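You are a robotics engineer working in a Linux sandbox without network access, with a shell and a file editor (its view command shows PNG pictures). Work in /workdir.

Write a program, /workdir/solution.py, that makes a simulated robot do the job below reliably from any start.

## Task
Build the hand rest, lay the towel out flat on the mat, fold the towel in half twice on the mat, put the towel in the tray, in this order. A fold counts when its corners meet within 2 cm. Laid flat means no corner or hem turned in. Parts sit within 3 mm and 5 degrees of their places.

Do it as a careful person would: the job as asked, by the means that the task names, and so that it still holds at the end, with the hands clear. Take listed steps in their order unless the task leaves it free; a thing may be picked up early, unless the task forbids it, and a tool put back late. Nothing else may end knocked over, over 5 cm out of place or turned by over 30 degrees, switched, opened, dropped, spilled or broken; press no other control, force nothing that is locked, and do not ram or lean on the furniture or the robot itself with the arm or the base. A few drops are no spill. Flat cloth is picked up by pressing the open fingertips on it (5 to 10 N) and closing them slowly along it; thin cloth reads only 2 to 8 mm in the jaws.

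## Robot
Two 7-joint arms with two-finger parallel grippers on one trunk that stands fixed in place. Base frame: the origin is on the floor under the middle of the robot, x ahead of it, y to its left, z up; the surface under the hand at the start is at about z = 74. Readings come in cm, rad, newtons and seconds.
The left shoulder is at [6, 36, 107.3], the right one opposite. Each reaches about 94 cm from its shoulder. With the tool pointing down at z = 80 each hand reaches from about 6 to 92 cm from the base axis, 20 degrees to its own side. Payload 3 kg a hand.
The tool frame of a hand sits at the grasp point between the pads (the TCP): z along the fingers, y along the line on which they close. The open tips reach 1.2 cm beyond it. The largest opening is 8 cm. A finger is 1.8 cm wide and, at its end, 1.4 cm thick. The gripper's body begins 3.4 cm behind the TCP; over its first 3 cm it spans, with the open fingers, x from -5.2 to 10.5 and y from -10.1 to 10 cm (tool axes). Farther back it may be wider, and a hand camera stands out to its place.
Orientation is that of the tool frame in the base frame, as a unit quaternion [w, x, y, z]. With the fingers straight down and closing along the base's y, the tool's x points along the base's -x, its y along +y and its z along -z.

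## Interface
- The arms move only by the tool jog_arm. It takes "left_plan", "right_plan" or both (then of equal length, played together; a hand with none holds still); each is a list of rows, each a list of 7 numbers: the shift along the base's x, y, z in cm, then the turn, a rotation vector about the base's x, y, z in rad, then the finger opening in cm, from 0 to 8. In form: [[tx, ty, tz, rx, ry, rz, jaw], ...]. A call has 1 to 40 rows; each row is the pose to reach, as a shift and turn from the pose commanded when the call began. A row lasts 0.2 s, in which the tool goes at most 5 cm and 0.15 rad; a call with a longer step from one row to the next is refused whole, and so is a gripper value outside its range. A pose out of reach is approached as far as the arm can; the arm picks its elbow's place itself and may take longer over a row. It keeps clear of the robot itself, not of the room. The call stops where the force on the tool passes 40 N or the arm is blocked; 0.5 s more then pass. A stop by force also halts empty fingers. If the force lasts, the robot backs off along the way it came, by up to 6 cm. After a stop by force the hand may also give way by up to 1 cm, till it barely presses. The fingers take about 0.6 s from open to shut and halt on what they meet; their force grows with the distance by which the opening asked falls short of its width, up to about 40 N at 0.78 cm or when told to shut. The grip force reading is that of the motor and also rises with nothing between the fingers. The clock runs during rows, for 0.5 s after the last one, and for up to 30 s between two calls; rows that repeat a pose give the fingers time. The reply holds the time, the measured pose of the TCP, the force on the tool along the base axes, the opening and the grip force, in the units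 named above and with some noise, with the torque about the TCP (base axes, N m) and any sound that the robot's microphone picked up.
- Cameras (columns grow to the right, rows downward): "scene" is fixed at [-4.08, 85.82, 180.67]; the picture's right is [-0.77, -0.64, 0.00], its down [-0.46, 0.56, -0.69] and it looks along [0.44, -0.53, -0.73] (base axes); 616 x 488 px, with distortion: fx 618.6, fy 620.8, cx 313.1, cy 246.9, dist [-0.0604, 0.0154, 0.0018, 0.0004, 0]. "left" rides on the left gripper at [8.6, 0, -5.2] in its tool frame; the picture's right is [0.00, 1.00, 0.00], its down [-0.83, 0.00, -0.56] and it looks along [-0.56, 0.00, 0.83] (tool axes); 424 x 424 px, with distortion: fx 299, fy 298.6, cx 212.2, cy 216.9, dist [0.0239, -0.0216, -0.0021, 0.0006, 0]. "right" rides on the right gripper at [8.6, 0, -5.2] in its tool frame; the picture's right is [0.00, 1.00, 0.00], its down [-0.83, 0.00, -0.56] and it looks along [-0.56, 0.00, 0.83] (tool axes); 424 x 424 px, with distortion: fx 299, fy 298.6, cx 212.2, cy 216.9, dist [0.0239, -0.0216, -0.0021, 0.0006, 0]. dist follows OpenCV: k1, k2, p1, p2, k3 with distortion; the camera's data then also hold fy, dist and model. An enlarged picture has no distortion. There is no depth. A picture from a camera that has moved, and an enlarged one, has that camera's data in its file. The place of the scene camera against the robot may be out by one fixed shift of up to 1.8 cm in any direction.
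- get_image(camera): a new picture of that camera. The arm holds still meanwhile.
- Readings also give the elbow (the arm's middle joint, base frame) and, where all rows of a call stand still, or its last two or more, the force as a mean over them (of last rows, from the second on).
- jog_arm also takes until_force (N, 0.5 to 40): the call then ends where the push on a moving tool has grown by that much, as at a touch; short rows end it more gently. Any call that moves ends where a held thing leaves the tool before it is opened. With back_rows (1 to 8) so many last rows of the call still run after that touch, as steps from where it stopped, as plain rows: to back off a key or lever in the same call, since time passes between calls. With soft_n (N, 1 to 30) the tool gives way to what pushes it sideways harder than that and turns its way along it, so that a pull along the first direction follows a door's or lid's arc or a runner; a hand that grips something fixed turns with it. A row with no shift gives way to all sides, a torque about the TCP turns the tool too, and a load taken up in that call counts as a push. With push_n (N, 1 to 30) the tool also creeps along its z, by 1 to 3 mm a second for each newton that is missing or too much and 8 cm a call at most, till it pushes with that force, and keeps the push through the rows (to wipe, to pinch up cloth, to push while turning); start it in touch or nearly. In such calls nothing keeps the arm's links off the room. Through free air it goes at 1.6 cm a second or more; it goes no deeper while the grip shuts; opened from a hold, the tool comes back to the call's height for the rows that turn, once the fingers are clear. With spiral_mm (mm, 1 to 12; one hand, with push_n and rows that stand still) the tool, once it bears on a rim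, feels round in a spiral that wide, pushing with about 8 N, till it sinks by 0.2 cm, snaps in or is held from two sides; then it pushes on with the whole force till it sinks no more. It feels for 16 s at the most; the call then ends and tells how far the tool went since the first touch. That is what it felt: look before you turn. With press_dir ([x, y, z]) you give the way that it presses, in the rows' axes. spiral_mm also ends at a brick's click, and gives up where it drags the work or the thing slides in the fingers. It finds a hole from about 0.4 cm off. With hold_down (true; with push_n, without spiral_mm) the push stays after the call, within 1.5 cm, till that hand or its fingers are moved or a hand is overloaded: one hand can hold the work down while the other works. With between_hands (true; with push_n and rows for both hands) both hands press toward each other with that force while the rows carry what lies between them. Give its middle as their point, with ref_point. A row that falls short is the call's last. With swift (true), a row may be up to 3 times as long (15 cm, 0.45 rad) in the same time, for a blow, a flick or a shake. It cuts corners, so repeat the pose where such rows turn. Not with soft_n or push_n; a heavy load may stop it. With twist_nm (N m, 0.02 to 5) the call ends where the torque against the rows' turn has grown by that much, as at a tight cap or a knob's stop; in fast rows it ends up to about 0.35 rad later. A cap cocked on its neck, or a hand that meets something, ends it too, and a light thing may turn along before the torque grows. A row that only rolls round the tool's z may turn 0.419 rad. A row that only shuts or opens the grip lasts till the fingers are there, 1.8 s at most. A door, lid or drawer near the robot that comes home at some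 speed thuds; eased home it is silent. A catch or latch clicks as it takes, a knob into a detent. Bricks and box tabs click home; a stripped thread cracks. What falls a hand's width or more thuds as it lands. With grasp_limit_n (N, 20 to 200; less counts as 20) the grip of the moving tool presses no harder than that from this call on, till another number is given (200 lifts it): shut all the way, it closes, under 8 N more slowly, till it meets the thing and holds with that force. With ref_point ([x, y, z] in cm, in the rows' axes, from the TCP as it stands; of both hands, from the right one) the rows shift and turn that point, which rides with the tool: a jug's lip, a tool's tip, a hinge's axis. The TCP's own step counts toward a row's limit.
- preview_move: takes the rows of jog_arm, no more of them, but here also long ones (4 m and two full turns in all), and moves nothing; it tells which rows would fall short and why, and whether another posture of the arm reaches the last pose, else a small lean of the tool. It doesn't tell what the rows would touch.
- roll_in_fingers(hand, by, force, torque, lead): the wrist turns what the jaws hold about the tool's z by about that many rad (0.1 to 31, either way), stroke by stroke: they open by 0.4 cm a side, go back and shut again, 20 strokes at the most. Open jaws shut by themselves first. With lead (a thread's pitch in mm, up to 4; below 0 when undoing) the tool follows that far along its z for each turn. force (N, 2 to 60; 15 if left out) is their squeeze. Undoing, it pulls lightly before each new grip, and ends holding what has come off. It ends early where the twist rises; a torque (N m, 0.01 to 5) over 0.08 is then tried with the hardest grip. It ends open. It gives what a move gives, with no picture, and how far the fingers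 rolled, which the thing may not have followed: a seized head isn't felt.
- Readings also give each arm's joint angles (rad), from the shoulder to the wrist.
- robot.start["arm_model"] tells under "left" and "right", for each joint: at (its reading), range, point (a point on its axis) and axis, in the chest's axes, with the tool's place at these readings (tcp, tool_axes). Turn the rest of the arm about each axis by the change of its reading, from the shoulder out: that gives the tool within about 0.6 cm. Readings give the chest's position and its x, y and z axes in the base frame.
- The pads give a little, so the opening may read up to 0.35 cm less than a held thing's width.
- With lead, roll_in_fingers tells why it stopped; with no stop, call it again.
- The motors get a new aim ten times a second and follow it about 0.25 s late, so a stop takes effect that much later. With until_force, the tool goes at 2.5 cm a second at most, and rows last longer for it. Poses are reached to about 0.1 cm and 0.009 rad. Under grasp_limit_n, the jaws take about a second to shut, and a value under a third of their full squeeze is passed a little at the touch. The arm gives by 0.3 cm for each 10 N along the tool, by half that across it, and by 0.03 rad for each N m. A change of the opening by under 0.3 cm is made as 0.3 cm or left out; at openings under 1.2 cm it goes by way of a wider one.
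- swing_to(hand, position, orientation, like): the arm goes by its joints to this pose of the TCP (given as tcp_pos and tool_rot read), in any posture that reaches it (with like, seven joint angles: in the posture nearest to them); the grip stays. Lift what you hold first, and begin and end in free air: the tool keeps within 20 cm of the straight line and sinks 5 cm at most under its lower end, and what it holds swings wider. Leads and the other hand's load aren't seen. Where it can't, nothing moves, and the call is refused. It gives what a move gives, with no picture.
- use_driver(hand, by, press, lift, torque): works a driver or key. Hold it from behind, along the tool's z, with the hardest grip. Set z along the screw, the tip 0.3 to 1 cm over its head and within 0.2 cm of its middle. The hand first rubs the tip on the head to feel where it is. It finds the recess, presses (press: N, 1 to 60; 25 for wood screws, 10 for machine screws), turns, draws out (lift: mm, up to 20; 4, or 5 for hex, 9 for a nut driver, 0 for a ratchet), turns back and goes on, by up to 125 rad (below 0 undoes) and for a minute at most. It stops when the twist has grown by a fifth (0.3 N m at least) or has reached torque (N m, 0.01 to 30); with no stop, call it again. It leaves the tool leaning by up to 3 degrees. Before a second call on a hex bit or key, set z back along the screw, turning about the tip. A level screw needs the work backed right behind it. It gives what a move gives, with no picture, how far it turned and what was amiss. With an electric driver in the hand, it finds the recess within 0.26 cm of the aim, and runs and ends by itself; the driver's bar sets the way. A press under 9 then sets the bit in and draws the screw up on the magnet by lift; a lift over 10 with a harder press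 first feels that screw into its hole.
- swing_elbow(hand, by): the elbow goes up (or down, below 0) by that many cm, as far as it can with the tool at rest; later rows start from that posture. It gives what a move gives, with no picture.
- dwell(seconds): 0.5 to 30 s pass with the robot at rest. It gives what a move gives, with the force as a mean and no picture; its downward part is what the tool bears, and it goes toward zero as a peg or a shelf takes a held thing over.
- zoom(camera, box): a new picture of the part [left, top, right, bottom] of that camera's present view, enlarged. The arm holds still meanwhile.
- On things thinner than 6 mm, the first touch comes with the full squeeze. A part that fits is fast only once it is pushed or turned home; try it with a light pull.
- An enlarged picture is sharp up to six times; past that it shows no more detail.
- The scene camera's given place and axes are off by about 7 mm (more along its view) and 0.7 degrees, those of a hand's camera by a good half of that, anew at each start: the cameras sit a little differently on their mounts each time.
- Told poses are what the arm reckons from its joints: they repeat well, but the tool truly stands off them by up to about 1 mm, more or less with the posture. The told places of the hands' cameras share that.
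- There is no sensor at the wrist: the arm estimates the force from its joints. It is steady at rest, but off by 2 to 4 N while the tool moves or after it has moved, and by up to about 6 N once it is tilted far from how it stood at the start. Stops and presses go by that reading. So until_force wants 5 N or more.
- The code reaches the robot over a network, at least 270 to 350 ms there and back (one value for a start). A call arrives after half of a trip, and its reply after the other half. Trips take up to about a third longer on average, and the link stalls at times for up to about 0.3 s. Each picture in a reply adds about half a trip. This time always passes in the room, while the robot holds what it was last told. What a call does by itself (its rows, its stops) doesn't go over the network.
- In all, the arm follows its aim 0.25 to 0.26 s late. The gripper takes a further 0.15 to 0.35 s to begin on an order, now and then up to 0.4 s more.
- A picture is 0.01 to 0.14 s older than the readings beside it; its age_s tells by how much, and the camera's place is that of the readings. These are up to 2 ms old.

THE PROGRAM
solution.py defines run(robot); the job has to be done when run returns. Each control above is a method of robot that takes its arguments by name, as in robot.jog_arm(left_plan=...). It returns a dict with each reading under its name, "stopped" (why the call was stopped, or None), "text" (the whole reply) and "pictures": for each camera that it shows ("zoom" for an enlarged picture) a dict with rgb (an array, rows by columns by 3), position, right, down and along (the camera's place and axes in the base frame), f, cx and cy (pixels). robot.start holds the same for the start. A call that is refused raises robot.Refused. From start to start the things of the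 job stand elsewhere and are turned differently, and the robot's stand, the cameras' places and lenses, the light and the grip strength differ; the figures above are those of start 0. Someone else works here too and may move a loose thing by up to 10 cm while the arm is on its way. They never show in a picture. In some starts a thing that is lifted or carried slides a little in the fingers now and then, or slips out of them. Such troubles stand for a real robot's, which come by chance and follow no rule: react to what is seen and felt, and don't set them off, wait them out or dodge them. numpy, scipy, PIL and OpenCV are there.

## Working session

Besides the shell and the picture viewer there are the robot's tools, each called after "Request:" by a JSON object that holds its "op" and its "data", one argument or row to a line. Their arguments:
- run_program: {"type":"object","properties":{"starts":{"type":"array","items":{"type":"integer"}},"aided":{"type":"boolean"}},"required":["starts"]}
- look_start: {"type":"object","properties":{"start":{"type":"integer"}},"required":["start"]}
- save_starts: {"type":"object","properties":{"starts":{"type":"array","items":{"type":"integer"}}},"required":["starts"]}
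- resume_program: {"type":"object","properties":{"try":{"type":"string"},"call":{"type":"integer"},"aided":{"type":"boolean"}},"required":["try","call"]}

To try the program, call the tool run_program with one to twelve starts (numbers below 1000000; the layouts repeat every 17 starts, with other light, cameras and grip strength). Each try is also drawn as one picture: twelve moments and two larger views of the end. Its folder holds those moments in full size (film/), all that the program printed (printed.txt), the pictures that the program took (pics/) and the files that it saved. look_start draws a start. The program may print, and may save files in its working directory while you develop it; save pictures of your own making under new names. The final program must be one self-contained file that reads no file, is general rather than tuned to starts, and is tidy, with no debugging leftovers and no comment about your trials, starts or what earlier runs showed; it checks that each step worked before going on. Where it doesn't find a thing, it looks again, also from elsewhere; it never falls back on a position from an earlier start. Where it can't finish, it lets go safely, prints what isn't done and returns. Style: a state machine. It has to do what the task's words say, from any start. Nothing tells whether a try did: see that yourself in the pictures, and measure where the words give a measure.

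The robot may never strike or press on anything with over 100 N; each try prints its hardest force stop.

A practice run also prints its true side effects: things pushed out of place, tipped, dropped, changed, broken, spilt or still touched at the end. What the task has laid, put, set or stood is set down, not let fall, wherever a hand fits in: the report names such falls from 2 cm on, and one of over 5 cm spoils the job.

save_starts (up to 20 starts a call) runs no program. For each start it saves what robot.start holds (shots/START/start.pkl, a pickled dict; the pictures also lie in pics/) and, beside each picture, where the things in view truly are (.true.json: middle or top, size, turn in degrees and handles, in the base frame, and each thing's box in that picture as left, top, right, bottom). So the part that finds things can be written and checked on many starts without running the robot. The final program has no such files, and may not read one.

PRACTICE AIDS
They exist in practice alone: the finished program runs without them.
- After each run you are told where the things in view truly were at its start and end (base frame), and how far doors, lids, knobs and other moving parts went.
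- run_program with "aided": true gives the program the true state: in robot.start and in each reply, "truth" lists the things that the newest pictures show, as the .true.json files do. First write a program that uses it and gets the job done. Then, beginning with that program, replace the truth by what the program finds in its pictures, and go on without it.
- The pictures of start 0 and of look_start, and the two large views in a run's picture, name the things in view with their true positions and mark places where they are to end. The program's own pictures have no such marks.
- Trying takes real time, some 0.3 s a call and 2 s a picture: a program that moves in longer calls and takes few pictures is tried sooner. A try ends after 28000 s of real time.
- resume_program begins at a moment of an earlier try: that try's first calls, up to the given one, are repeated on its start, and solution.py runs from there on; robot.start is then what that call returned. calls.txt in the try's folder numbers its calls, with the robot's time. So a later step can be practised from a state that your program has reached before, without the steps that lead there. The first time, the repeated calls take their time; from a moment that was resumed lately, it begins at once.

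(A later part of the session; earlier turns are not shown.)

```bash
cd /workdir && cat src/d_rest.py
```

```text
# ---------------------------------------------------------------- the workplace

class Bench:
    """What the two jobs share: the robot, the mat that it goes by, and the idle arm's place."""

    def __init__(self, robot):
        self.rig = Rig(robot)
        self.mat = None

    def on_mat(self, x, y, z=MAT_TOP):
        """The point that lies so far ahead and to the left of the mat's middle."""
        return at_height(place(vec(x, y, 0), self.mat), z)

    def resting(self, pose):
        """The pose as it is, or set exactly on the table or the mat if it is about that low and level."""
        if pose[2] > TABLE + 0.7 or abs(pose[4]) > 0.06:
            return pose
        on_mat = np.abs(place(pose[:3], invert(self.mat))[:2]).max() < MAT.width / 2
        return vec(pose[:2], MAT_TOP if on_mat else TABLE, pose[3], 0)

    def parked(self, hand):
        side = SIDE[hand]
        return vec(33, side * max(52, side * self.mat[1] + 50), 110), tool_rot(), 8.0

    def park(self, hand):
        """Gets an arm out of the other one's way."""
        if dist(self.rig.pos(hand), self.parked(hand)[0]) > 3:
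            self.rig.rise(hand, 98)
            self.rig.go(hand, *self.parked(hand))

    def spot_mat(self):
        """Where the mat lies, roughly, by its colour in all three cameras."""
        grid = Grid((20, -50), (90, 50), 1.0)
        views = [self.rig.look(hand) for hand in HANDS]
        views.append(View(self.rig.call("get_image", camera="scene")["pictures"]["scene"]))
        seen = np.fmax.reduce([view.sample(at_height(grid.xy, MAT_TOP), "salmon") for view in views]) > 0.5
        seen = ndimage.binary_opening(seen, iterations=2)
        middle = np.median(grid.xy[seen], 0) if seen.sum() > 100 else (self.rig.pos("left") + self.rig.pos("right"))[:2] / 2
        self.mat = vec(middle, TABLE, 0)

    def calibrate(self, hand):
        """Measures the mat, and with it how the hand's camera really sits and tints."""
        rig, side = self.rig, SIDE[hand]
        self.park(OTHER[hand])
        rig.mount[hand], rig.cast[hand] = np.zeros(6), USUAL_CAST
        views = [rig.look_at(hand, self.on_mat(-2, 3 * side), 44)]
        guesses = search(views, MAT, Grid(self.mat[:2] - 40, self.mat[:2] + 40, 1.0))
        if not guesses:
            raise Setback("the mat is not to be seen")
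        self.mat = vec(guesses[0][:3], wrap(guesses[0][3], math.pi / 2))
        rig.cast[hand] += np.median(views[0].chroma[views[0].mask("salmon") > 0], 0) - COLOURS["salmon"]
        views[0].sort(rig.cast[hand])
        for x, y, far, yaw, tilt in ((0, 0, 42, 0.9, 0.3), (-12, 10, 22, 0.6, 0.6), (-12, -8, 22, -1.4, 0.6),
                                     (0, 0, 42, -1.9, 0.3)):
            views.append(rig.look_at(hand, self.on_mat(x, y * side), far, yaw * side, tilt))
        rig.mount[hand], self.mat, miss = calibrate(views, self.mat)
        if miss > 0.1:
            raise Setback("the pictures of the mat disagree")


# ---------------------------------------------------------------- the hand rest

# The heights over a part's bottom at which it can be held, the best first.
GRASP_HEIGHTS = {LEG: (4.0,), FALLEN_LEG: (1.5, 2.0), CRADLE: (2.0, 3.0), CUSHION: (2.4, 3.2)}
CRUISE = TABLE + 17
SURVEY = ((0, 4, 0.0, 0.3), (-6, 30, 1.1, 0.55), (16, 32, 0.3, 0.45), (14, 30, -1.5, 0.55), (-7, 30, -1.5, 0.55))


def sits_at(kind, pose, seat):
    """Whether both ends of a part are down in its place."""
    ends = box((-kind.length / 2, kind.length / 2), (0,), (0,))
    seat = vec(seat[:3], pose[3] + wrap(seat[3] - pose[3], math.pi))
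    off = place(ends, pose) - place(ends, seat)
    return np.abs(off[:, :2]).max() < 0.45 and np.abs(off[:, 2]).max() < 0.5


class Builder:
    """The states that put the hand rest together, with the left hand."""

    hand = "left"

    def __init__(self, bench):
        self.bench, self.rig = bench, bench.rig
        self.foot = None
        self.parts = []
        self.capped = False
        self.framed = False
        self.held = None
        self.pitch = 0.0
        self.setbacks = 0

    # ---- what is where

    def obstacles(self, but=None):
        return np.vstack([top_points(kind, pose) for kind, pose in self.parts if pose is not but])

    def survey(self):
        """Finds every part anew, and so sees what the last step did and which comes next."""
        rig, bench = self.rig, self.bench
        bench.park(OTHER[self.hand])
        rig.rise(self.hand, CRUISE + 5)
        shift = (self.setbacks + 1) % 3 - 1
        views = [rig.look_at(self.hand, bench.on_mat(x + 3 * shift, y - 4 * shift), 38, yaw - 0.2 * shift, tilt)
                 for x, y, yaw, tilt in SURVEY]
        grid = Grid(bench.mat[:2] + (-20, -22), bench.mat[:2] + (34, 46), 0.4)

        def found(kind, *seats, hints=()):
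            pose = find(views, kind, grid, [TABLE] + [TABLE + seat[2] for seat in seats], hints)
            if pose is None:
                raise Setback(f"the {kind.name} is not to be seen")
            self.note("found", kind, pose, "")
            return bench.resting(pose)

        cushion = found(CUSHION, CUSHION_SEAT)
        self.framed = self.framed or self.capped and find(views, FRAME, grid, least=0.7) is not None
        cradle = None if self.framed else found(CRADLE, CRADLE_SEAT)
        top = cushion if self.framed else cradle
        raised = top[2] > TABLE + 5
        foot = found(FRAME if self.framed or raised else FOOT, hints=[vec(top[:2], TABLE, top[3])] * int(raised))
        self.foot = vec(foot[:2], TABLE, wrap(foot[3] + math.pi / 2, math.pi) - math.pi / 2)
        self.framed = self.framed or sits_at(CRADLE, cradle, compose(self.foot, CRADLE_SEAT))
        self.parts = [(FRAME if self.framed or raised else FOOT, self.foot), (CUSHION, cushion)]
        if self.framed:
            if sits_at(CUSHION, cushion, compose(self.foot, CUSHION_SEAT)):
                return None
            return partial(self.set_cushion if self.staged(cushion) else self.stage, CUSHION, cushion)
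        self.parts.append((CRADLE, cradle))
        legs = [] if raised else find_legs(views, grid)[:2]
        fallen = None if raised or len(legs) == 2 else find_fallen_leg(views, grid, legs)
        self.parts += [(LEG, leg) for leg in legs] + [(FALLEN_LEG, fallen)] * (fallen is not None)
        for k, p in self.parts[3:]: self.note("found", k, p, "")
        return self.choose(cushion, cradle, legs, fallen)

    def staged(self, pose):
        return pose[1] < self.bench.mat[1] + 7 and pose[2] < TABLE + 0.8 and abs(pose[4]) < 0.05

    def choose(self, cushion, cradle, legs, fallen):
        """The long parts go onto the mat first: beside the foot, the hand could not get at them later."""
        waiting = [(kind, pose) for kind, pose in ((CUSHION, cushion), (CRADLE, cradle)) if not self.staged(pose)]
        if waiting and fallen is None:
            return partial(self.stage, *max(waiting, key=lambda part: part[1][2] - 0.2 * part[1][1]))
        seats = [compose(self.foot, seat) for seat in LEG_SEATS]
        loose = [leg for leg in legs if all(dist(leg[:3], seat[:3]) > 0.7 for seat in seats)]
        free = [k for k in (0, 1) if all(dist(leg[:3], seats[k][:3]) > 0.7 for leg in legs)]
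        if not free:
            return partial(self.set_cradle, CRADLE, cradle)
        if fallen is not None and (not loose or fallen[2] > TABLE + 0.6 or waiting):
            return partial(self.raise_leg, FALLEN_LEG, fallen)
        if not loose:
            raise Setback("a leg is not to be seen")
        leg = min(loose, key=lambda pose: dist(pose[:2], self.foot[:2]))
        peg = max(free, key=lambda k: min((dist(seats[k][:2], p[:2]) for p in loose if p is not leg), default=0))
        return partial(self.set_leg, leg, LEG_SEATS[peg])

    def measure(self, kind, pose):
        """Looks at a thing from close by; a setback if it is no longer there."""
        rig, hand = self.rig, self.hand
        rig.rise(hand, CRUISE)
        middle = pose[:3] + UP * min(kind.height, 3.0)
        around = place(box((-kind.length / 2 - 2, kind.length / 2 + 2), (-kind.width / 2 - 2, kind.width / 2 + 2),
                           (0, kind.height + 1)), pose)
        if kind is LEG:
            views, free = [rig.look_at(hand, middle, 22, yaw, 0.7, around) for yaw in (0.5, -1.0)], range(3)
        elif kind is FALLEN_LEG:
            views, free = [rig.look_at(hand, middle, 22, yaw, 0.5, around) for yaw in (0.8, -0.5, -1.8)], range(5)
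        else:
            views, free = [rig.look_at(hand, middle, 26, -2.0 if self.staged(vec(pose, 0)) else 0.0, 0.0, around)], (0, 1, 3)
        guesses = [pose] + [compose(pose, vec(-0.8, 0, 0, math.pi))] * (kind is FALLEN_LEG)
        found, support = max((fit(views, kind, guess, free) for guess in guesses), key=lambda f: f[1])
        self.note("measure", kind, found, support)
        if support < (0.35 if kind is FALLEN_LEG else 0.55):
            raise Setback(f"the {kind.name} is not where it was")
        return self.bench.resting(found)

    # ---- handling

    def grasp_for(self, kind, pose, obstacles):
        """The hand's pose and opening for a part: as central, deep and wide as the things around it allow."""
        if kind is LEG:
            yaws = np.arange(-1.5, 0.8, 0.25)
            outward = bearing(pose[:3] - SHOULDER[self.hand])
            ways = [(0.0, yaw) for yaw in yaws if not self.pitch or abs(yaw - outward) < 0.55]
        else:
            shifts = (-0.4, -1.6, 0.8) if kind is FALLEN_LEG else (0, -1.5, 1.5, -3, 3, -5, 5)
            ways = [(shift, wrap(pose[3] + 0.85, math.pi) - 0.85) for shift in shifts]

        options = []
        for (shift, yaw), height, left, right in product(ways, GRASP_HEIGHTS[kind], (0.9, 0.3), (0.9, 0.3)):
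            grasp = vec(place(vec(shift, 0, height), pose) + vec(across(heading(yaw)), 0) * (left - right) / 2, yaw)
            opening = kind.width + left + right
            room = min(hand_clearance(grasp, opening, obstacles), 0.6)
            options.append((0.25 * abs(shift) + 0.3 * abs(yaw) + height - left - right - 5 * room, grasp, opening))
        return min(options, key=lambda option: option[0])[1:]

    def shut_on(self, kind):
        opening = self.rig.jaw[self.hand]
        self.rig.grip(self.hand, 0.0)
        self.note("grip", kind, np.zeros(3), self.rig.width(self.hand))
        if not kind.width - 0.7 < self.rig.width(self.hand) < kind.width + 0.3:
            self.rig.grip(self.hand, opening)
            raise Setback(f"the {kind.name} is not between the fingers")

    def take(self, kind, seen):
        """Picks a loose part up; a leg close to the shoulder with the wrist leaning away from it."""
        rig, hand = self.rig, self.hand
        pose = self.measure(kind, seen)
        self.pitch = -0.45 if kind is LEG and dist(pose[:2], SHOULDER[hand][:2]) < 32 else 0.0
        grasp, opening = self.grasp_for(kind, pose, self.obstacles(seen))
        rig.go(hand, vec(grasp[:2], max(CRUISE - 3, grasp[2] + 7)), tool_rot(grasp[3], self.pitch), opening)
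        rig.settle(hand, grasp[:3] + 4.5 * UP, tool_rot(grasp[3], self.pitch))
        again, support = fit([rig.look(hand)], kind, pose)
        self.note("again", kind, again, support)
        if support < 0.25 or abs(place(again[:3], invert(grasp))[1]) > (opening - kind.width) / 2:
            raise Setback(f"the {kind.name} has been moved")
        if rig.follow({hand: [(grasp[:3],)]}, 0.5, until_force=8):
            if kind is not FALLEN_LEG or rig.pos(hand)[2] > grasp[2] + 1.2:
                raise Setback(f"the fingers met something on the way to the {kind.name}")
            rig.go(hand, rig.pos(hand) + 0.3 * UP)
        self.shut_on(kind)
        grip = compose(invert(rig.pose(hand)), pose)
        self.held = kind, vec(grip[0], 0, grip[2], math.pi * round(grip[3] / math.pi)) * (1 if kind is not LEG else vec(0, 0, 1, 0))
        self.parts = [part for part in self.parts if part[1] is not seen]

    def carry(self, target, above):
        """Takes the held part to so far above a pose, low but clear of what lies on the way. Returns the hand's goal."""
        rig, hand = self.rig, self.hand
        kind, grip = self.held
        start, goal, obstacles = rig.pose(hand), compose(target, invert(grip)), self.obstacles()
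        goal[3] = split_rot(hand, tool_rot(goal[3]))[0]
        count = 2 + int(max(dist(start[:2], goal[:2]), 12 * abs(goal[3] - start[3])) / 1.5)
        way = np.linspace(start, goal, count)
        for pose in way:
            local = np.abs(place(obstacles, invert(compose(pose, grip))))
            near = (local[:, 0] < kind.length / 2 + 1.0) & (local[:, 1] < kind.width / 2 + 1.0)
            pose[2] = max(MAT_TOP + 0.4, obstacles[near, 2].max(initial=0) + 0.7) - grip[2]
            while hand_clearance(pose, kind.width, obstacles) < 0.5:
                pose[2] += 0.5
        way[0, 2], way[-1, 2] = max(way[0, 2], start[2] + 0.4), goal[2] + above
        levels = np.maximum(way[1:, 2], way[:-1, 2])
        stations = [(vec(pose[:2], z), tool_rot(pose[3], self.pitch)) for k, z in enumerate(levels) for pose in way[k:k + 2]]
        rig.travel(2.0, **{hand: [s for k, s in enumerate(stations) if k == 0 or dist(s[0], stations[k - 1][0]) + dist(s[1], stations[k - 1][1]) > 0]})
        if rig.width(hand) < kind.width - 0.8:
            raise Setback(f"the {kind.name} has slipped out")
        return goal

    def release(self):
        self.rig.grip(self.hand, self.held[0].width + 1.4)
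        self.held = None
        self.rig.go(self.hand, self.rig.pos(self.hand) + UP * 6, step=2.0)

    def free_spot(self, spots, length, width):
        """Of the given poses, the first around which so much room is free, or else the roomiest."""
        obstacles = self.obstacles()

        def room(spot):
            return min((np.abs(place(obstacles, invert(spot))[:, :2]) - (length / 2, width / 2)).max(1).min(), 4.0)

        return max(spots, key=room)

    def put_aside(self):
        """Sets the held part down where there is room."""
        kind, on_mat = self.held[0], self.bench.on_mat
        if kind in (LEG, FALLEN_LEG):
            spots = [vec(on_mat(x, y), 0) for x in (-7, -2, -11) for y in (26, 20, 32, 14)]
            spot = self.free_spot(spots, 20, 16)
        else:
            spots = [vec(on_mat(x, y), -math.pi / 2) for y in (-2, -6, 2) for x in (4, -7, 9, -12)]
            spot = self.free_spot(spots, kind.length, kind.width)
        goal = self.carry(spot, 0.8)
        self.rig.lower(self.hand, goal[2] - 1.5)
        self.release()

    def seat(self, kind, target, depth):
        """Lowers the held part into its place, feeling for it if it stands on a rim."""
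        rig, hand = self.rig, self.hand
        goal = self.carry(target, depth + 1.0)
        rig.settle(hand, goal[:3] + (depth + 0.8) * UP, tool_rot(goal[3], self.pitch))
        touched = rig.lower(hand, goal[2] - 0.8, 7.0)
        self.note("touch", None, rig.pose(hand) - goal, touched)
        if touched and rig.pos(hand)[2] > goal[2] + depth * 0.45:
            rig.jog({hand: [np.zeros(7)] * 3}, push_n=10, spiral_mm=4, press_dir=[0, 0, -1])
            self.note("spiral", None, rig.pose(hand) - goal, rig.read["stopped"])
        if not touched or abs(rig.pos(hand)[2] - goal[2]) > depth * 0.5:
            raise Setback(f"the {kind.name} does not go into its place")

    # ---- the steps

    def stage(self, kind, pose):
        self.take(kind, pose)
        self.put_aside()
        return self.survey

    def set_leg(self, leg, seat):
        foot = self.measure(FOOT, self.foot)
        self.take(LEG, leg)
        self.seat(LEG, vec(compose(foot, seat)[:3], 0), 1.4)
        self.release()
        return self.survey

    def set_cradle(self, kind, pose):
        """Puts the cradle on the pins, and slides the frame away from the mat, where the hands need room."""
        rig, hand = self.rig, self.hand
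        foot = self.measure(FOOT, self.foot)[:4]
        self.take(kind, pose)
        self.seat(kind, compose(foot, CRADLE_SEAT + vec(0, 0, 0, self.held[1][3])), 1.2)
        self.capped = True
        aside = vec(self.bench.on_mat(9, 38, TABLE + 0.1), -2.9)
        way = [compose(pose, compose(invert(foot), rig.pose(hand))) for pose in np.linspace(foot, aside, 21)[1:]]
        rig.travel(1.0, **{hand: [(pose[:3], tool_rot(pose[3])) for pose in way]})
        self.release()
        return self.survey

    def set_cushion(self, kind, pose):
        foot = self.measure(FRAME, self.foot)
        self.take(kind, pose)
        self.seat(kind, compose(foot, CUSHION_SEAT + vec(0, 0, 0, self.held[1][3])), 0.8)
        self.release()
        return self.survey

    def raise_leg(self, kind, seen):
        """Stands a fallen leg up. It first has to lie in the open, with its pin away from the robot."""
        rig, hand = self.rig, self.hand
        room = np.abs(place(self.obstacles(seen), invert(seen[:4]))[:, :2] - (2, 0)) - (10, 11)
        if abs(wrap(seen[3])) > 0.5 or seen[2] > TABLE + 0.6 or room.max(1).min() < 0:
            return self.stage(kind, seen)
        pose = self.measure(kind, seen)
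        if abs(wrap(pose[3])) > 0.6:
            return self.stage(kind, seen)
        lean, up = 0.87, 3.3
        lying, upright = tool_rot(pose[3], -lean), tool_rot(pose[3], math.pi / 2 - lean)
        grasp = place(vec(up - 2.9, 0, 1.6), pose[:4])
        rig.travel(3.0, **{hand: [(grasp + 10 * UP, lying, 4.8), (grasp + 2 * UP,)]})
        if rig.follow({hand: [(grasp,)]}, 0.4, until_force=8):
            rig.go(hand, rig.pos(hand) + 0.3 * UP)
        self.shut_on(kind)
        rig.travel(2.0, **{hand: [(grasp + 3.5 * UP,), (grasp + 4.5 * UP, upright)]})
        touched = rig.lower(hand, pose[2] + up - 0.8)
        self.note("stand", None, rig.pos(hand), touched)
        rig.travel(**{hand: [(None, None, 3.0), (None, None, 3.4), (None, None, 5.5), (None,), (None,)]})
        rig.go(hand, rig.pos(hand) - 8 * upright[:, 2], step=2.0)
        return self.survey

    def recover(self):
        rig, hand = self.rig, self.hand
        self.setbacks += 1
        if self.held and rig.width(hand) > self.held[0].width - 0.8:
            rig.go(hand, rig.pos(hand) + UP * 2, step=1.0)
            self.put_aside()
        self.held = None
        self.bench.park(hand)
        rig.unwind(hand)
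        return self.survey

    def note(self, *a):
        pass
```

```bash
cd /workdir && cat src/e_towel.py
```

```text
# ---------------------------------------------------------------- the towel

@dataclass(frozen=True)
class Pinch:
    """A way to pinch cloth up: the outer finger sweeps the edge towards the inner one, which stays put."""
    opening: float
    outside: float
    dip: float
    force: float
    bulk: float
    least: float


ONE_LAYER = Pinch(opening=3.4, outside=0.3, dip=0.4, force=7, bulk=0.6, least=0.12)
TOP_LAYER = Pinch(opening=3.4, outside=-1.8, dip=0.0, force=6, bulk=0.6, least=0.12)
TWO_LAYERS = Pinch(opening=4.5, outside=0.4, dip=0.9, force=7, bulk=1.6, least=0.68)
PACKET = Pinch(opening=6.5, outside=0.5, dip=1.6, force=6, bulk=2.5, least=1.05)
BUNCH = Pinch(opening=5.0, outside=2.5, dip=0.0, force=7, bulk=5.0, least=0.12)
# A fold's arc: the share of the way, the height as a share of the way's length, and the hand's lean.
ARC = ((0.04, 0.075, 0), (0.2, 0.265, 0), (0.4, 0.42, 0.1), (0.55, 0.435, 0.2), (0.8, 0.245, 0.4),
       (0.95, 0.075, 0.5), (1, 0, 0.5))


def wrist_margin(hand, xy, yaw):
    """How much further the wrist could turn either way, with the upright tool at that place and yaw."""
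    return 2.6 - abs(wrap(yaw - bearing(xy[:2] - SHOULDER[hand][:2]) + 0.8 * SIDE[hand]))


def triangulate(corners):
    """The tip of a corner seen from two places, with its height."""
    def tips(z):
        return np.array([c.view.on_plane(c.view.project(at_height(c.tip, MAT_TOP + LAYER)), z) for c in corners])

    heights = np.arange(MAT_TOP + LAYER, TABLE + 6, 0.1)
    return tips(min(heights, key=lambda z: dist(*tips(z)) ** 2 + 0.02 * (z - heights[0]) ** 2))[-1]


class Folder:
    """The states that spread the towel, fold it and put it in the tray."""

    def __init__(self, bench):
        self.bench, self.rig = bench, bench.rig
        self.tray = None
        self.towel = None
        self.holding = {}
        self.misses = 0
        self.lays = 0
        self.setbacks = 0

    # ---- what is where

    def obstacles(self):
        """Points of the leaflet behind the mat and of the tray's rim."""
        leaflet = place(box((20,), np.arange(-24, 30), np.arange(0, 27)), self.bench.mat)
        leaflet[:, 0] += 0.55 * (leaflet[:, 2] - TABLE)
        edge = np.linspace(-10, 10, 21)
        rim = np.vstack([box(edge, (-10, 10), (TRAY.height,)), box((-10, 10), edge, (TRAY.height,))])
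        return np.vstack([leaflet, place(rim, self.tray)])

    def look_down(self, hand, xy, height=41):
        """A picture from over a place, or from as near to that as the arm comes."""
        self.rig.rise(hand, CRUISE + 5)
        eye = vec(min(xy[0], self.bench.mat[0] + 6), xy[1], TABLE + height)
        self.rig.go(hand, *camera_pose(eye, 0.0, 0.1 + math.atan2(xy[0] - eye[0], height)), 8.0)
        return self.rig.look(hand)

    def find_tray(self):
        self.bench.park("left")
        grid = Grid(self.bench.mat[:2] + (-30, -60), self.bench.mat[:2] + (30, 10), 0.5)
        views = []
        for x, y in ((-7, -31), (-3, -22), (-10, -38)):
            views.append(self.look_down("right", self.bench.on_mat(x, y), 36))
            pose = find(views, TRAY, grid)
            if pose is not None:
                pose = fit(views, TRAY, vec(pose[:2], TABLE, pose[3]))[0]
                self.tray = vec(pose[:3], wrap(pose[3], math.pi / 2))
                self.note("found", TRAY, self.tray, "")
                return
        raise Setback("the tray is not to be seen")

    def overview(self, hand):
        """The towel's outline, looked for where it last was and then all over the table."""
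        spots = [self.towel] + [self.bench.on_mat(x, y) for x, y in ((0, 0), (12, -30), (0, 22), (-8, -28))]
        for spot in spots:
            try:
                outline = Outline(self.look_down(hand, spot), spot, 40)
            except Setback:
                continue
            if dist(outline.middle, spot[:2]) > 7 or outline.hidden.any():
                outline = Outline(self.look_down(hand, outline.middle, 43), outline.middle, 40)
            self.towel = outline.middle
            self.note("outline", outline, None, "")
            return outline
        raise Setback("the towel is not to be seen")

    # ---- handling

    def aim(self, hand, edge, inward, pinch, swings=(0.0,)):
        """The cost, closing direction and yaw of the best way for a hand to pinch an edge; None if there is none."""
        options, obstacles = [], self.obstacles()
        for swing, face in product(swings, (1, -1)):
            along = heading(bearing(inward) + swing)
            yaw = bearing(along) + face * SIDE[hand] * math.pi / 2
            pose = vec(edge[:2] + along * (pinch.opening / 2 - pinch.outside), MAT_TOP + 1.4, yaw)
            margin = wrist_margin(hand, pose, yaw)
            if margin > 0.05 and STRETCH[0] - 0.5 < stretch(hand, pose[:3], tool_rot(yaw)) < STRETCH[1] - 0.5:
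                if hand_clearance(pose, pinch.opening, obstacles) > 0:
                    options.append((abs(swing) + 0.9 * (face < 0) + max(0.0, 0.3 - margin), along, yaw))
        return min(options, key=lambda option: option[0], default=None)

    def aim_at(self, hand, corner):
        return self.aim(hand, corner.tip, corner.inward, ONE_LAYER, (0.0, -0.35, 0.35, -0.7, 0.7))

    def pinch(self, hand, edge, inward, yaw, pinch):
        """Presses the open fingertips on the cloth and closes them slowly along it."""
        rig, inward3 = self.rig, vec(inward, 0)
        inner = vec(edge[:2], MAT_TOP + pinch.dip) + inward3 * (pinch.opening - pinch.outside)

        def pose(opening):
            opening = max(opening, pinch.bulk)
            roll = leaning(-inward, min(0.3, math.asin(pinch.dip / (opening + 1.4))))
            return inner + roll @ (UP * TIP - inward3 * opening / 2), roll @ tool_rot(yaw)

        pos, rot = pose(pinch.opening)
        raised = max(edge[2] - MAT_TOP, 0.4)
        rig.rise(hand, pos[2] + raised + 8)
        rig.travel(3.0, **{hand: [(pos + UP * (raised + 8), rot, pinch.opening), (pos + UP * (raised + 3),)]})
        if dist(rig.pos(hand)[:2], pos[:2]) > 0.5:
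            raise Setback(f"the {hand} arm falls short")
        if not rig.follow({hand: [(pos - 2 * UP, rot)]}, 0.4, until_force=6):
            raise Setback("the fingers found nothing to press on")
        for _ in range(5):
            opening = min(rig.width(hand), pinch.opening)
            pos, rot = pose(opening)
            steps = [opening] * 3 + list(np.arange(opening - 0.35, 1.19, -0.35)) + [0.0] * 3
            rows = [vec(pose(step)[0] - pos, rotvec(pose(step)[1] @ rot.T), step) for step in steps]
            if not rig.jog({hand: rows}, push_n=pinch.force, press_dir=[0, 0, -1]):
                break
        self.holding[hand] = bearing(inward) - yaw
        rig.grip(hand, 0.0)
        rig.go(hand, rig.pos(hand) + UP * 1.5 + inward3 * 0.2, step=1.0)
        self.note("pinched", None, rig.pos(hand), (hand, rig.width(hand), rig.squeeze(hand)))
        if rig.width(hand) < pinch.least:
            raise Setback("the pinch did not take the cloth")

    def pinch_corner(self, hand, corner, pinch=ONE_LAYER):
        """Looks at a corner from close by and pinches it."""
        rig = self.rig
        _, inward, yaw = self.aim_at(hand, corner)
        rig.rise(hand, CRUISE)
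        rig.go(hand, vec(corner.tip + inward, CRUISE), tool_rot(yaw), ONE_LAYER.opening)
        again = Outline(rig.look(hand), corner.tip, 9).tip_near(corner)
        if again is None:
            raise Setback("the corner is not where it was")
        tip = triangulate([corner, again])
        self.note("corner", again, tip, hand)
        self.pinch(hand, tip, inward, yaw, pinch)

    def carry(self, step, **ways):
        """Moves hands that hold the towel."""
        stopped = self.rig.follow(ways, step)
        if stopped or any(self.rig.width(hand) < 0.08 for hand in self.holding):
            raise Setback(stopped or "the towel has slipped out")

    def let_go(self, hands=HANDS, opening=4.0, away=(0, 0)):
        """Opens the fingers slowly, so that the pinched edge springs back, and lifts them off."""
        rig, ways = self.rig, {}
        for hand in [hand for hand in hands if hand in self.holding]:
            pos = rig.pos(hand)
            ways[hand] = [(None, None, jaw) for jaw in (*np.linspace(max(1.2, rig.width(hand) + 0.4), opening, 4), opening)]
            ways[hand] += [(pos + vec(away, 2),), (pos + vec(away, 12),)]
            del self.holding[hand]
        if ways:
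            rig.travel(3.0, **ways)

    def facing(self, hand, xy, inward):
        """The yaw at which the pinched cloth leaves the hand in a direction, as it did when it lay."""
        yaw = bearing(inward) - self.holding[hand]
        return split_rot(hand, tool_rot(yaw if wrist_margin(hand, xy, yaw) > 0.25 else yaw + math.pi))[0]

    # ---- spreading

    def begin(self):
        self.bench.calibrate("right")
        self.find_tray()
        self.towel = self.bench.on_mat(16, -28)
        return self.look_over

    def look_over(self):
        """Sees how the towel lies, and chooses what brings it nearer to lying flat."""
        self.bench.park("left")
        outline = self.overview("right")
        if lies_flat(outline) and self.well_placed(outline):
            return partial(self.fold_once, outline)
        pair = self.best_pair(outline) if self.lays < 4 else None
        if pair:
            return partial(self.take_pair, *pair)
        self.lays = 0
        return partial(self.lift, outline, lambda corner: corner.doubt)

    def well_placed(self, outline):
        tips = place(at_height([c.tip for c in outline.quad()], TABLE), invert(self.bench.mat))
        return np.all(np.abs(tips[:, :2]) < (MAT.length / 2, MAT.width / 2)) and tips[:, 0].max() < 15.3

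    def best_pair(self, outline):
        """The left and right corner that most likely end one edge of the towel, if the hands can take them."""
        nearly_open = outline.area > 0.72 * TOWEL ** 2
        corners = outline.quad() if nearly_open else [c for c in outline.corners if c.doubt < 1.3]
        options = []
        for left, right in product(corners, repeat=2):
            gap = left.tip - right.tip
            if 24 < np.linalg.norm(gap) < 31 and abs(wrap(bearing(gap) - math.pi / 2)) < 1.1:
                aims = self.aim_at("left", left), self.aim_at("right", right)
                if None not in aims:
                    cost = min(left.doubt, 3) + min(right.doubt, 3) + 0.3 * (aims[0][0] + aims[1][0])
                    cost += 0.3 * min(outline.stray(left.tip, right.tip), 4) + 0.3 * abs(np.linalg.norm(gap) - TOWEL)
                    options.append((cost, left, right))
        cost, *pair = min(options, key=lambda option: option[0], default=(math.inf,))
        self.note("pair", None, None, (round(cost, 1), nearly_open))
        return pair if cost < (7.0 if nearly_open else 3.5) else None

    def lift(self, outline, doubt):
        """Pinches the likeliest corner with the nearer hand, or else the middle of the heap."""
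        options = []
        for hand, corner in product(HANDS, outline.corners):
            aim = self.aim_at(hand, corner)
            if aim and SIDE[hand] * (corner.tip[1] - self.bench.mat[1]) > -18:
                options.append((doubt(corner) + 0.2 * aim[0] + dist(corner.tip, SHOULDER[hand][:2]) / 100, hand, corner))
        options.sort(key=lambda option: option[0])
        self.misses += 1
        if options and self.misses % 3:
            _, hand, corner = options[0]
            self.bench.park(OTHER[hand])
            self.pinch_corner(hand, corner)
        else:
            hand = min(HANDS, key=lambda h: dist(outline.middle, SHOULDER[h][:2]))
            spots = [p + (outline.middle - p) * share for p in outline.points[::15] for share in (0.3, 0.6, 1.0)]
            aims = [(spot, self.aim(hand, spot, vec(0, 1), BUNCH, (0.0, -0.8, 0.8, 1.6))) for spot in spots]
            spot, aim = max((a for a in aims if a[1]), key=lambda a: outline.depth(a[0]), default=(None, None))
            if aim is None:
                raise Setback("the towel is out of reach")
            self.bench.park(OTHER[hand])
            self.pinch(hand, vec(spot, TABLE + 7), *aim[1:], BUNCH)
        return partial(self.trail, hand)

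    def trail(self, hand):
        """Lets the towel hang from one hand and draws it down across the mat, which lays its farthest corner bare."""
        rig, side, on_mat = self.rig, SIDE[hand], self.bench.on_mat
        top, pos = TABLE + 44, rig.pos(hand)
        start, end = on_mat(6, -19 * side, top), on_mat(-7, 22 * side, TABLE + 6.5)
        lane = unit((end - start)[:2])
        rot = leaning(lane, 0.4) @ tool_rot(self.facing(hand, end, -lane))
        over = vec(min(pos[0], start[0]), pos[1], top)
        self.carry(3.0, **{hand: [(vec(pos[:2], max(pos[2], CRUISE + 4)),), (over, rot), (start,)]})
        self.towel = on_mat(0, 0)
        self.carry(2.0, **{hand: [(start,)] * 4 + [(start + vec(lane * 8, -5),), (end,)]})
        self.misses = 0
        return partial(self.regrasp, hand)

    def from_held(self, hand):
        """The outline of the towel while a hand holds it, and its corners that may be next to the held one."""
        free, held = OTHER[hand], self.rig.pos(hand)[:2]
        outline = Outline(self.look_down(free, self.bench.on_mat(0, -3 * SIDE[hand]), 43), self.towel, 40)
        self.note("outline", outline, held, np.linalg.norm(outline.points - held, axis=1).max())
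        return outline, [c for c in outline.corners if 24.5 < dist(c.tip, held) < 30.5
                         and SIDE[hand] * (held - c.tip)[1] > 6 and self.aim_at(free, c)]

    def regrasp(self, hand):
        """With a corner in hand, takes a second one; with any other point, changes to a corner."""
        free, held = OTHER[hand], self.rig.pos(hand)[:2]
        outline, neighbours = self.from_held(hand)
        tail = outline.farthest(np.linalg.norm(outline.points - held, axis=1))
        if dist(tail.tip, held) < 33 or not self.aim_at(free, tail):
            self.bench.park(free)
            self.carry(2.0, **{hand: [(vec(held, TABLE + 5), tool_rot(self.rig.yaw(hand)))]})
            self.let_go()
            self.bench.park(hand)
            return partial(self.lift, self.overview(free), lambda c: 0.4 * min(c.doubt, 3) - 0.3 * dist(c.tip, held))
        if neighbours and neighbours[0].doubt < 1.0:
            self.pinch_corner(free, neighbours[0])
            return partial(self.lay_out, neighbours[0].inward)
        self.pinch_corner(free, tail)
        return partial(self.lay_triangle, free)

    def lay_triangle(self, keeper):
        """Hangs the towel by two opposite corners and lays it down doubled, the other two corners at its point."""
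        on_mat = self.bench.on_mat
        half = self.hang(on_mat(10, 2, TABLE + 27), 19.3, 0)
        path = ((10, 23), (5, 19), (-8, 5), (-11, 4))
        self.carry(2.0, **{h: [(on_mat(x, 2 + SIDE[h] * half, TABLE + z),) for x, z in path] for h in HANDS})
        self.towel = on_mat(-3, 2)
        self.let_go([OTHER[keeper]])
        return partial(self.take_point, keeper)

    def take_point(self, hand):
        """Pinches the upper of the two corners at the triangle's point."""
        free = OTHER[hand]
        outline, neighbours = self.from_held(hand)
        ahead = heading(self.bench.mat[3])
        point = max(neighbours, key=lambda c: c.tip @ ahead - 1.5 * c.doubt, default=None)
        if point is None or (point.tip - self.rig.pos(hand)[:2]) @ ahead < 10:
            self.bench.park(free)
            return partial(self.trail, hand)
        self.pinch_corner(free, point)
        if self.rig.width(free) > 0.68:
            self.let_go([free])
            self.pinch_corner(free, point, TOP_LAYER)
        return partial(self.lay_out, point.inward)

    def take_pair(self, left, right):
        self.bench.park("right")
        self.pinch_corner("left", left)
        self.pinch_corner("right", right)
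        return partial(self.lay_out, left.inward + right.inward)

    def hang(self, middle, half, way):
        """Lifts the towel and draws it taut between the hands, to half each side of a point or as far as it gives."""
        rig = self.rig
        gap = (rig.pos("left") - rig.pos("right"))[:2]
        start = (rig.pos("left") + rig.pos("right"))[:2] / 2
        slack = min(np.linalg.norm(gap) / 2, half - 0.8)
        path = np.linspace(vec(start, CRUISE - 5), vec(0.7 * middle[:2] + 0.3 * start, middle[2] + 2), 9)
        angles = np.linspace(bearing(gap), math.pi / 2, 9)
        ways = {}
        for hand, side in SIDE.items():
            yaws = np.linspace(rig.yaw(hand), self.facing(hand, self.bench.on_mat(0, half * side), vec(-way, -side)), 9)
            ways[hand] = [(at + side * slack * vec(heading(angle), 0), tool_rot(yaw))
                          for at, angle, yaw in zip(path, angles, yaws)] + [(middle + vec(0, side * slack, 0),)]
        self.carry(3.0, **ways)
        taut = rig.follow({h: [(middle + vec(0, SIDE[h] * half, 0),)] for h in HANDS}, 0.3, until_force=6)
        half = dist(rig.pos("left"), rig.pos("right")) / 2 - (0.4 if taut else 0.0)
        self.note("hang", None, vec(way, slack, half, rig.width("left"), rig.width("right")), taut is not None)
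        return half

    def lay_out(self, inward):
        """Hangs the towel by one edge and draws it onto the mat, with the side that lay inward of that edge trailing."""
        rig, on_mat = self.rig, self.bench.on_mat
        self.lays += 1
        way = np.sign(across((rig.pos("left") - rig.pos("right"))[:2]) @ inward)
        half = self.hang(on_mat(-1.2 - 17.5 * way, 0, TABLE + 32), 13.3, way)
        path = ((-17.5, 30), (-11, 26), (9, 5), (13.2, 3.5))
        self.carry(2.0, **{h: [(on_mat(-1.2 + x * way, SIDE[h] * half, TABLE + z),) for x, z in path] for h in HANDS})
        self.towel = on_mat(-1, 0)
        self.let_go()
        return self.look_over

    # ---- folding

    def fold_over(self, goals, along):
        """Takes the pinched edge in an arc to where it is to lie, and lets go."""
        ways = {}
        for hand, goal in goals.items():
            start, yaw = self.rig.pos(hand), self.rig.yaw(hand)
            ways[hand] = [(start + (goal - start) * share + UP * height * dist(start, goal),
                           leaning(along, lean) @ tool_rot(yaw)) for share, height, lean in ARC]
        self.carry(2.0, **ways)
        self.let_go(HANDS, 3.5, 2 * along)

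    def fold_once(self, outline):
        """Lays the far edge on the near one, with both hands."""
        near_right, far_right, far_left, near_left = (corner.tip for corner in outline.quad())
        hem = unit(far_left - far_right)
        along, goals = across(hem), {}
        self.bench.park("right")
        for hand, far, near in (("left", far_left, near_left), ("right", far_right, near_right)):
            inset = -SIDE[hand] * 1.6 * hem
            self.pinch(hand, vec(far + inset, MAT_TOP), along, bearing(along) + SIDE[hand] * math.pi / 2, ONE_LAYER)
            goals[hand] = vec(near + inset - 2.0 * along, MAT_TOP + 3.1)
        self.fold_over(goals, along)
        self.towel = (3 * (near_left + near_right) + far_left + far_right) / 8
        return self.check_once

    def check_once(self):
        self.bench.park("left")
        outline = self.overview("right")
        corners = outline.quad()
        if np.abs(sides(corners) - (15.0, TOWEL, 15.0, TOWEL)).max() > 1.5:
            raise Setback("the first fold is not true")
        return partial(self.fold_twice, outline)

    def fold_twice(self, outline):
        """Lays the left end on the right one."""
        near_right, far_right, far_left, near_left = (corner.tip for corner in outline.quad())
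        left, right = (near_left + far_left) / 2, (near_right + far_right) / 2
        along = unit(right - left)
        self.bench.park("right")
        self.pinch("left", vec(left, MAT_TOP + LAYER), along, bearing(along) + math.pi / 2, TWO_LAYERS)
        self.fold_over({"left": vec(right - 3.0 * along, MAT_TOP + 4.4)}, along)
        self.towel = (3 * right + left) / 4
        return self.check_twice

    def check_twice(self):
        self.bench.park("left")
        outline = self.overview("right")
        return partial(self.stow, outline)

    def stow(self, outline):
        """Takes the folded towel by one edge and lays it in the tray."""
        rig, hand = self.rig, "right"
        self.find_tray()
        corners = [corner.tip for corner in outline.quad()]
        k = V["edge"]
        ends = corners[k], corners[(k + 1) % 4]
        edge, inward = (ends[0] + ends[1]) / 2, across(unit(ends[1] - ends[0]))
        _, inward, yaw = self.aim(hand, edge, inward, PACKET)
        self.pinch(hand, vec(edge, MAT_TOP + 4 * LAYER), inward, yaw, PACKET)
        start, swing = rig.pos(hand), wrap(self.tray[3] - bearing(inward), math.pi / 2)
        back, floor = vec(heading(bearing(inward) + swing), 0), self.tray[:3] + 0.4 * UP
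        rot = tool_rot(yaw + swing)
        lifting = [(start + vec(inward * x, z),) for x, z in ((1.5, 3.5), (8, 11), (10, 18))]
        self.carry(1.5, **{hand: lifting + [(floor + 9 * back + 20 * UP, rot)]})
        self.carry(1.5, **{hand: [(floor + x * back + z * UP,) for x, z in ((7, 14), (-3, 4.6), (-5, 2.6))]})
        self.towel = self.tray[:2]
        self.let_go(HANDS, 5.5)
        return self.check_stowed

    def check_stowed(self):
        outline = self.overview("right")
        self.note("tray", None, place(at_height([c.tip for c in outline.quad()], TABLE), invert(self.tray))[:, :2].ravel(), "")
        return None

    def recover(self):
        rig = self.rig
        self.setbacks += 1
        held = [hand for hand in self.holding if rig.width(hand) > 0.08]
        if held and rig.pos(held[0])[2] > TABLE + 8:
            middle = np.mean([rig.pos(hand) for hand in self.holding], 0)
            shift = self.bench.on_mat(-4, 0, TABLE + 8) - middle
            rig.follow({hand: [(rig.pos(hand) + shift, tool_rot(rig.yaw(hand)))] for hand in self.holding}, 2.0)
            self.towel = self.bench.on_mat(0, 0)
        self.let_go()
        for hand in HANDS:
            self.bench.park(hand)
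            rig.unwind(hand)
        return self.look_over if self.towel is not None else self.begin

    def note(self, *a):
        pass
```

```bash
cd /workdir && cat exp/harness.py exp/t_all.py exp/f3.py; ls runs | tail -30
```

```text
import json,time
class Dev:
    def __init__(self,rig):
        np.set_printoptions(precision=2,suppress=True,linewidth=250)
        self.LOG=open('log.txt','w'); self.n=0; self.rig=rig; self.shots=[]; self.t0=time.time(); self.state=''
        call=rig.call
        def counted(name,**k):
            r=call(name,**k); self.n+=1
            if r.get('stopped') and 'as much as was asked' not in r['stopped']: self.log('   STOP',self.n,r['stopped'][:110])
            for line in r.get('text','').split('\n'):
                if 'out of reach' in line: self.log('   SHORT',self.n,line[:4],line[55:200])
            if name in('get_image','zoom'):
                h=k['camera']
                self.shots.append(dict(n=self.n,state=self.state,hand=h,width=rig.width(h) if h in HANDS else 0,mount=list(rig.mount.get(h,np.zeros(6))),cast=[float(x) for x in rig.cast.get(h,USUAL_CAST)],truth=r.get('truth'),read={k:v for k,v in rig.read.items() if 'tcp_pos' in k or 'tool_rot' in k or 'width' in k}))
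                json.dump(self.shots,open('shots.json','w'))
            return r
        rig.call=counted
    def log(self,*a): print(*a,file=self.LOG,flush=True)
    def note(self,tag,kind,pose,x):
        tr=''; rig=self.rig
        if kind is not None and tag!='grip' and rig.read.get('truth'):
            ts=[t for t in rig.read['truth'] if 'centre' in t and t['name'].endswith('foot' if kind is FRAME else kind.name.split()[-1])]
            if ts:
                t=min(ts,key=lambda t:dist(t['centre'][:2],pose[:2]))
                tr=f"err {pose[:3]-vec(t['centre'][:2],t['foot_top_z'][0])} {math.degrees(wrap(pose[3]-math.radians(t['yaw']),math.pi))*(kind is not LEG):.1f} tilt {t['tilt']}"
        self.log(' ',self.n,tag,kind.name if kind else '',pose,x if not isinstance(x,float) else round(x,2),tr)
    def towel(self):
        t=[t for t in self.rig.read.get('truth') or [] if t['name']=='towel']
        return t[0] if t else None
    def tnote(self,tag,thing,pose,x):
        t=self.towel(); own=np.array(t['own_corners']) if t else None
        def err(c): return round(float(np.linalg.norm(c.view.on_plane(c.view.project(own),74.63)[:,:2]-c.tip,axis=1).min()),1) if t else None
        if tag=='outline':
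            q=thing.quad()
            self.log(' ',self.n,'outline area',round(thing.area),'open',t and t['lies_open'],'len',x and round(x,1),'sides',sides(q),
                ' '.join(f"(d{c.doubt:.1f} e{err(c)}"+(f" r{dist(c.tip,pose):.0f})" if pose is not None else ")") for c in thing.corners[:5]))
            if t and (t['lies_open']>0.9 or 'check' in self.state): self.log('      own',own.tolist())
            if t and 'check' in self.state:
                o=own[np.lexsort((own[:,2],))]
                if 'once' in self.state:
                    prs=[own[m][np.argsort(own[m][:,2])] for m in (own[:,1]<own[:,1].mean(),own[:,1]>own[:,1].mean())]
                    msg=' '.join(str(np.round((p[-1]-p[0]),1)) for p in prs)
                else: msg=' '.join(str(np.round((p-o[0]),1)) for p in o[1:])+f" max {max(dist(a[:2],b[:2]) for a in o for b in o):.1f}"
                self.log('      gaps',msg); print(self.state,msg)
        elif tag=='corner':
            e=(pose-own)[np.argmin(np.linalg.norm(own-pose,axis=1))] if t else None
            self.log(' ',self.n,'corner',x,pose,'doubt',round(thing.doubt,1),'err',e)
        else: self.note(tag,thing,pose if pose is not None else '',x)
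V={}
def drive(D,job,state,limit,steps):
    rig=D.rig; trace=[]
    while state and job.setbacks<limit and steps:
        steps-=1; D.state=getattr(state,'func',state).__name__
        D.log(D.state,D.n,rig.read['time_s']); trace.append(''.join(w[0] for w in D.state.split('_')) if '_' in D.state else D.state[:2])
        try: state=state()
        except Setback as e:
            D.log('SETBACK',D.n,e); print('SETBACK',D.n,str(e)[:50]); state=job.recover
    print('end',state and 'UNFINISHED',D.n,round(rig.read['time_s']),round(time.time()-D.t0),' '.join(trace) if isinstance(job,Folder) else '')
def run(robot):
    bench=Bench(robot); rig=bench.rig; D=Dev(rig); b=Builder(bench); b.note=D.note
    V['edge']=int(abs(robot.start['left_tcp_pos'][0])*100)%4; print(V)
    bench.spot_mat(); bench.calibrate('left'); D.log('mat',bench.mat,rig.mount['left'])
    drive(D,b,b.survey,5,36)
    f=Folder(bench); f.note=D.tnote
    drive(D,f,f.begin,5,26)
    f.recover()

V={}
def setup(robot,mat,tray):
    bench=Bench(robot); bench.mat=vec(mat,74,0); rig=bench.rig; D=Dev(rig); f=Folder(bench); f.tray=vec(tray[:2],74,tray[2]); f.towel=bench.on_mat(-8,0); f.note=D.tnote
    return bench,rig,D,f
def own(D): return np.array(D.towel()['own_corners'])
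def run(robot):
    bench,rig,D,f=setup(robot,(53.5,-2.6),(46.6,-34.2,-0.02))
    o=Outline(rig.look('right'),f.towel,40); C=own(D)
    left=np.flatnonzero(C[:,1]>C[:,1].mean()); c4,c3=left[np.argsort(C[left,2])]
    right=np.flatnonzero(C[:,1]<C[:,1].mean()); c1,c2=right[np.argsort(C[right,2])]
    def rep(t,h):
        C0=own(D); p=C0[c1 if h=='right' else c4]; rig.look_at(h,p,18,SIDE[h]*-1.2 if 0 else SIDE[h]*-1.3,1.0,p+box((-5,5),(-5,5),(0,2))); C=own(D); print(t,(C[c2]-C[c1]).round(1),(C[c3]-C[c4]).round(1),rig.read[h+'_joint angles'])
    for h,c,s in (('right',c2,1),('left',c3,-1)):
        bench.park(OTHER[h]); rep('before',h)
        p=own(D)[c][:2]+vec(1.0,s*1.0)
        if h=='right':
            rig.travel(3.0,**{h:[(vec(p,86),tool_rot(0),0.0),(vec(p,78.5),)]}); rig.lower(h,75,6); print(rig.pos(h)); rig.call('dwell',seconds=2); rig.rise(h,86)
        else:
            rig.travel(3.0,**{h:[(vec(p+vec(3,3*s),86),tool_rot(0),0.0),(vec(p+vec(3,3*s),78.5),)]}); rig.go(h,vec(p+vec(3,3*s),76.35),step=0.7); rig.go(h,vec(p-vec(2.5,2.5*s),76.35),step=0.7); rig.rise(h,86)
        rep('after',h)
020_start7
021_start0
021_start11
021_start13
021_start5
022_start0
022_start11
022_start2
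023_start2
024_start0
024_start11
024_start2
024_start6
025_start11
026_start11
027_start1
027_start10
027_start12
027_start13
027_start15
027_start3
027_start4
027_start5
027_start6
027_start7
027_start8
027_start9
028_start1
029_start1
030_start1
```

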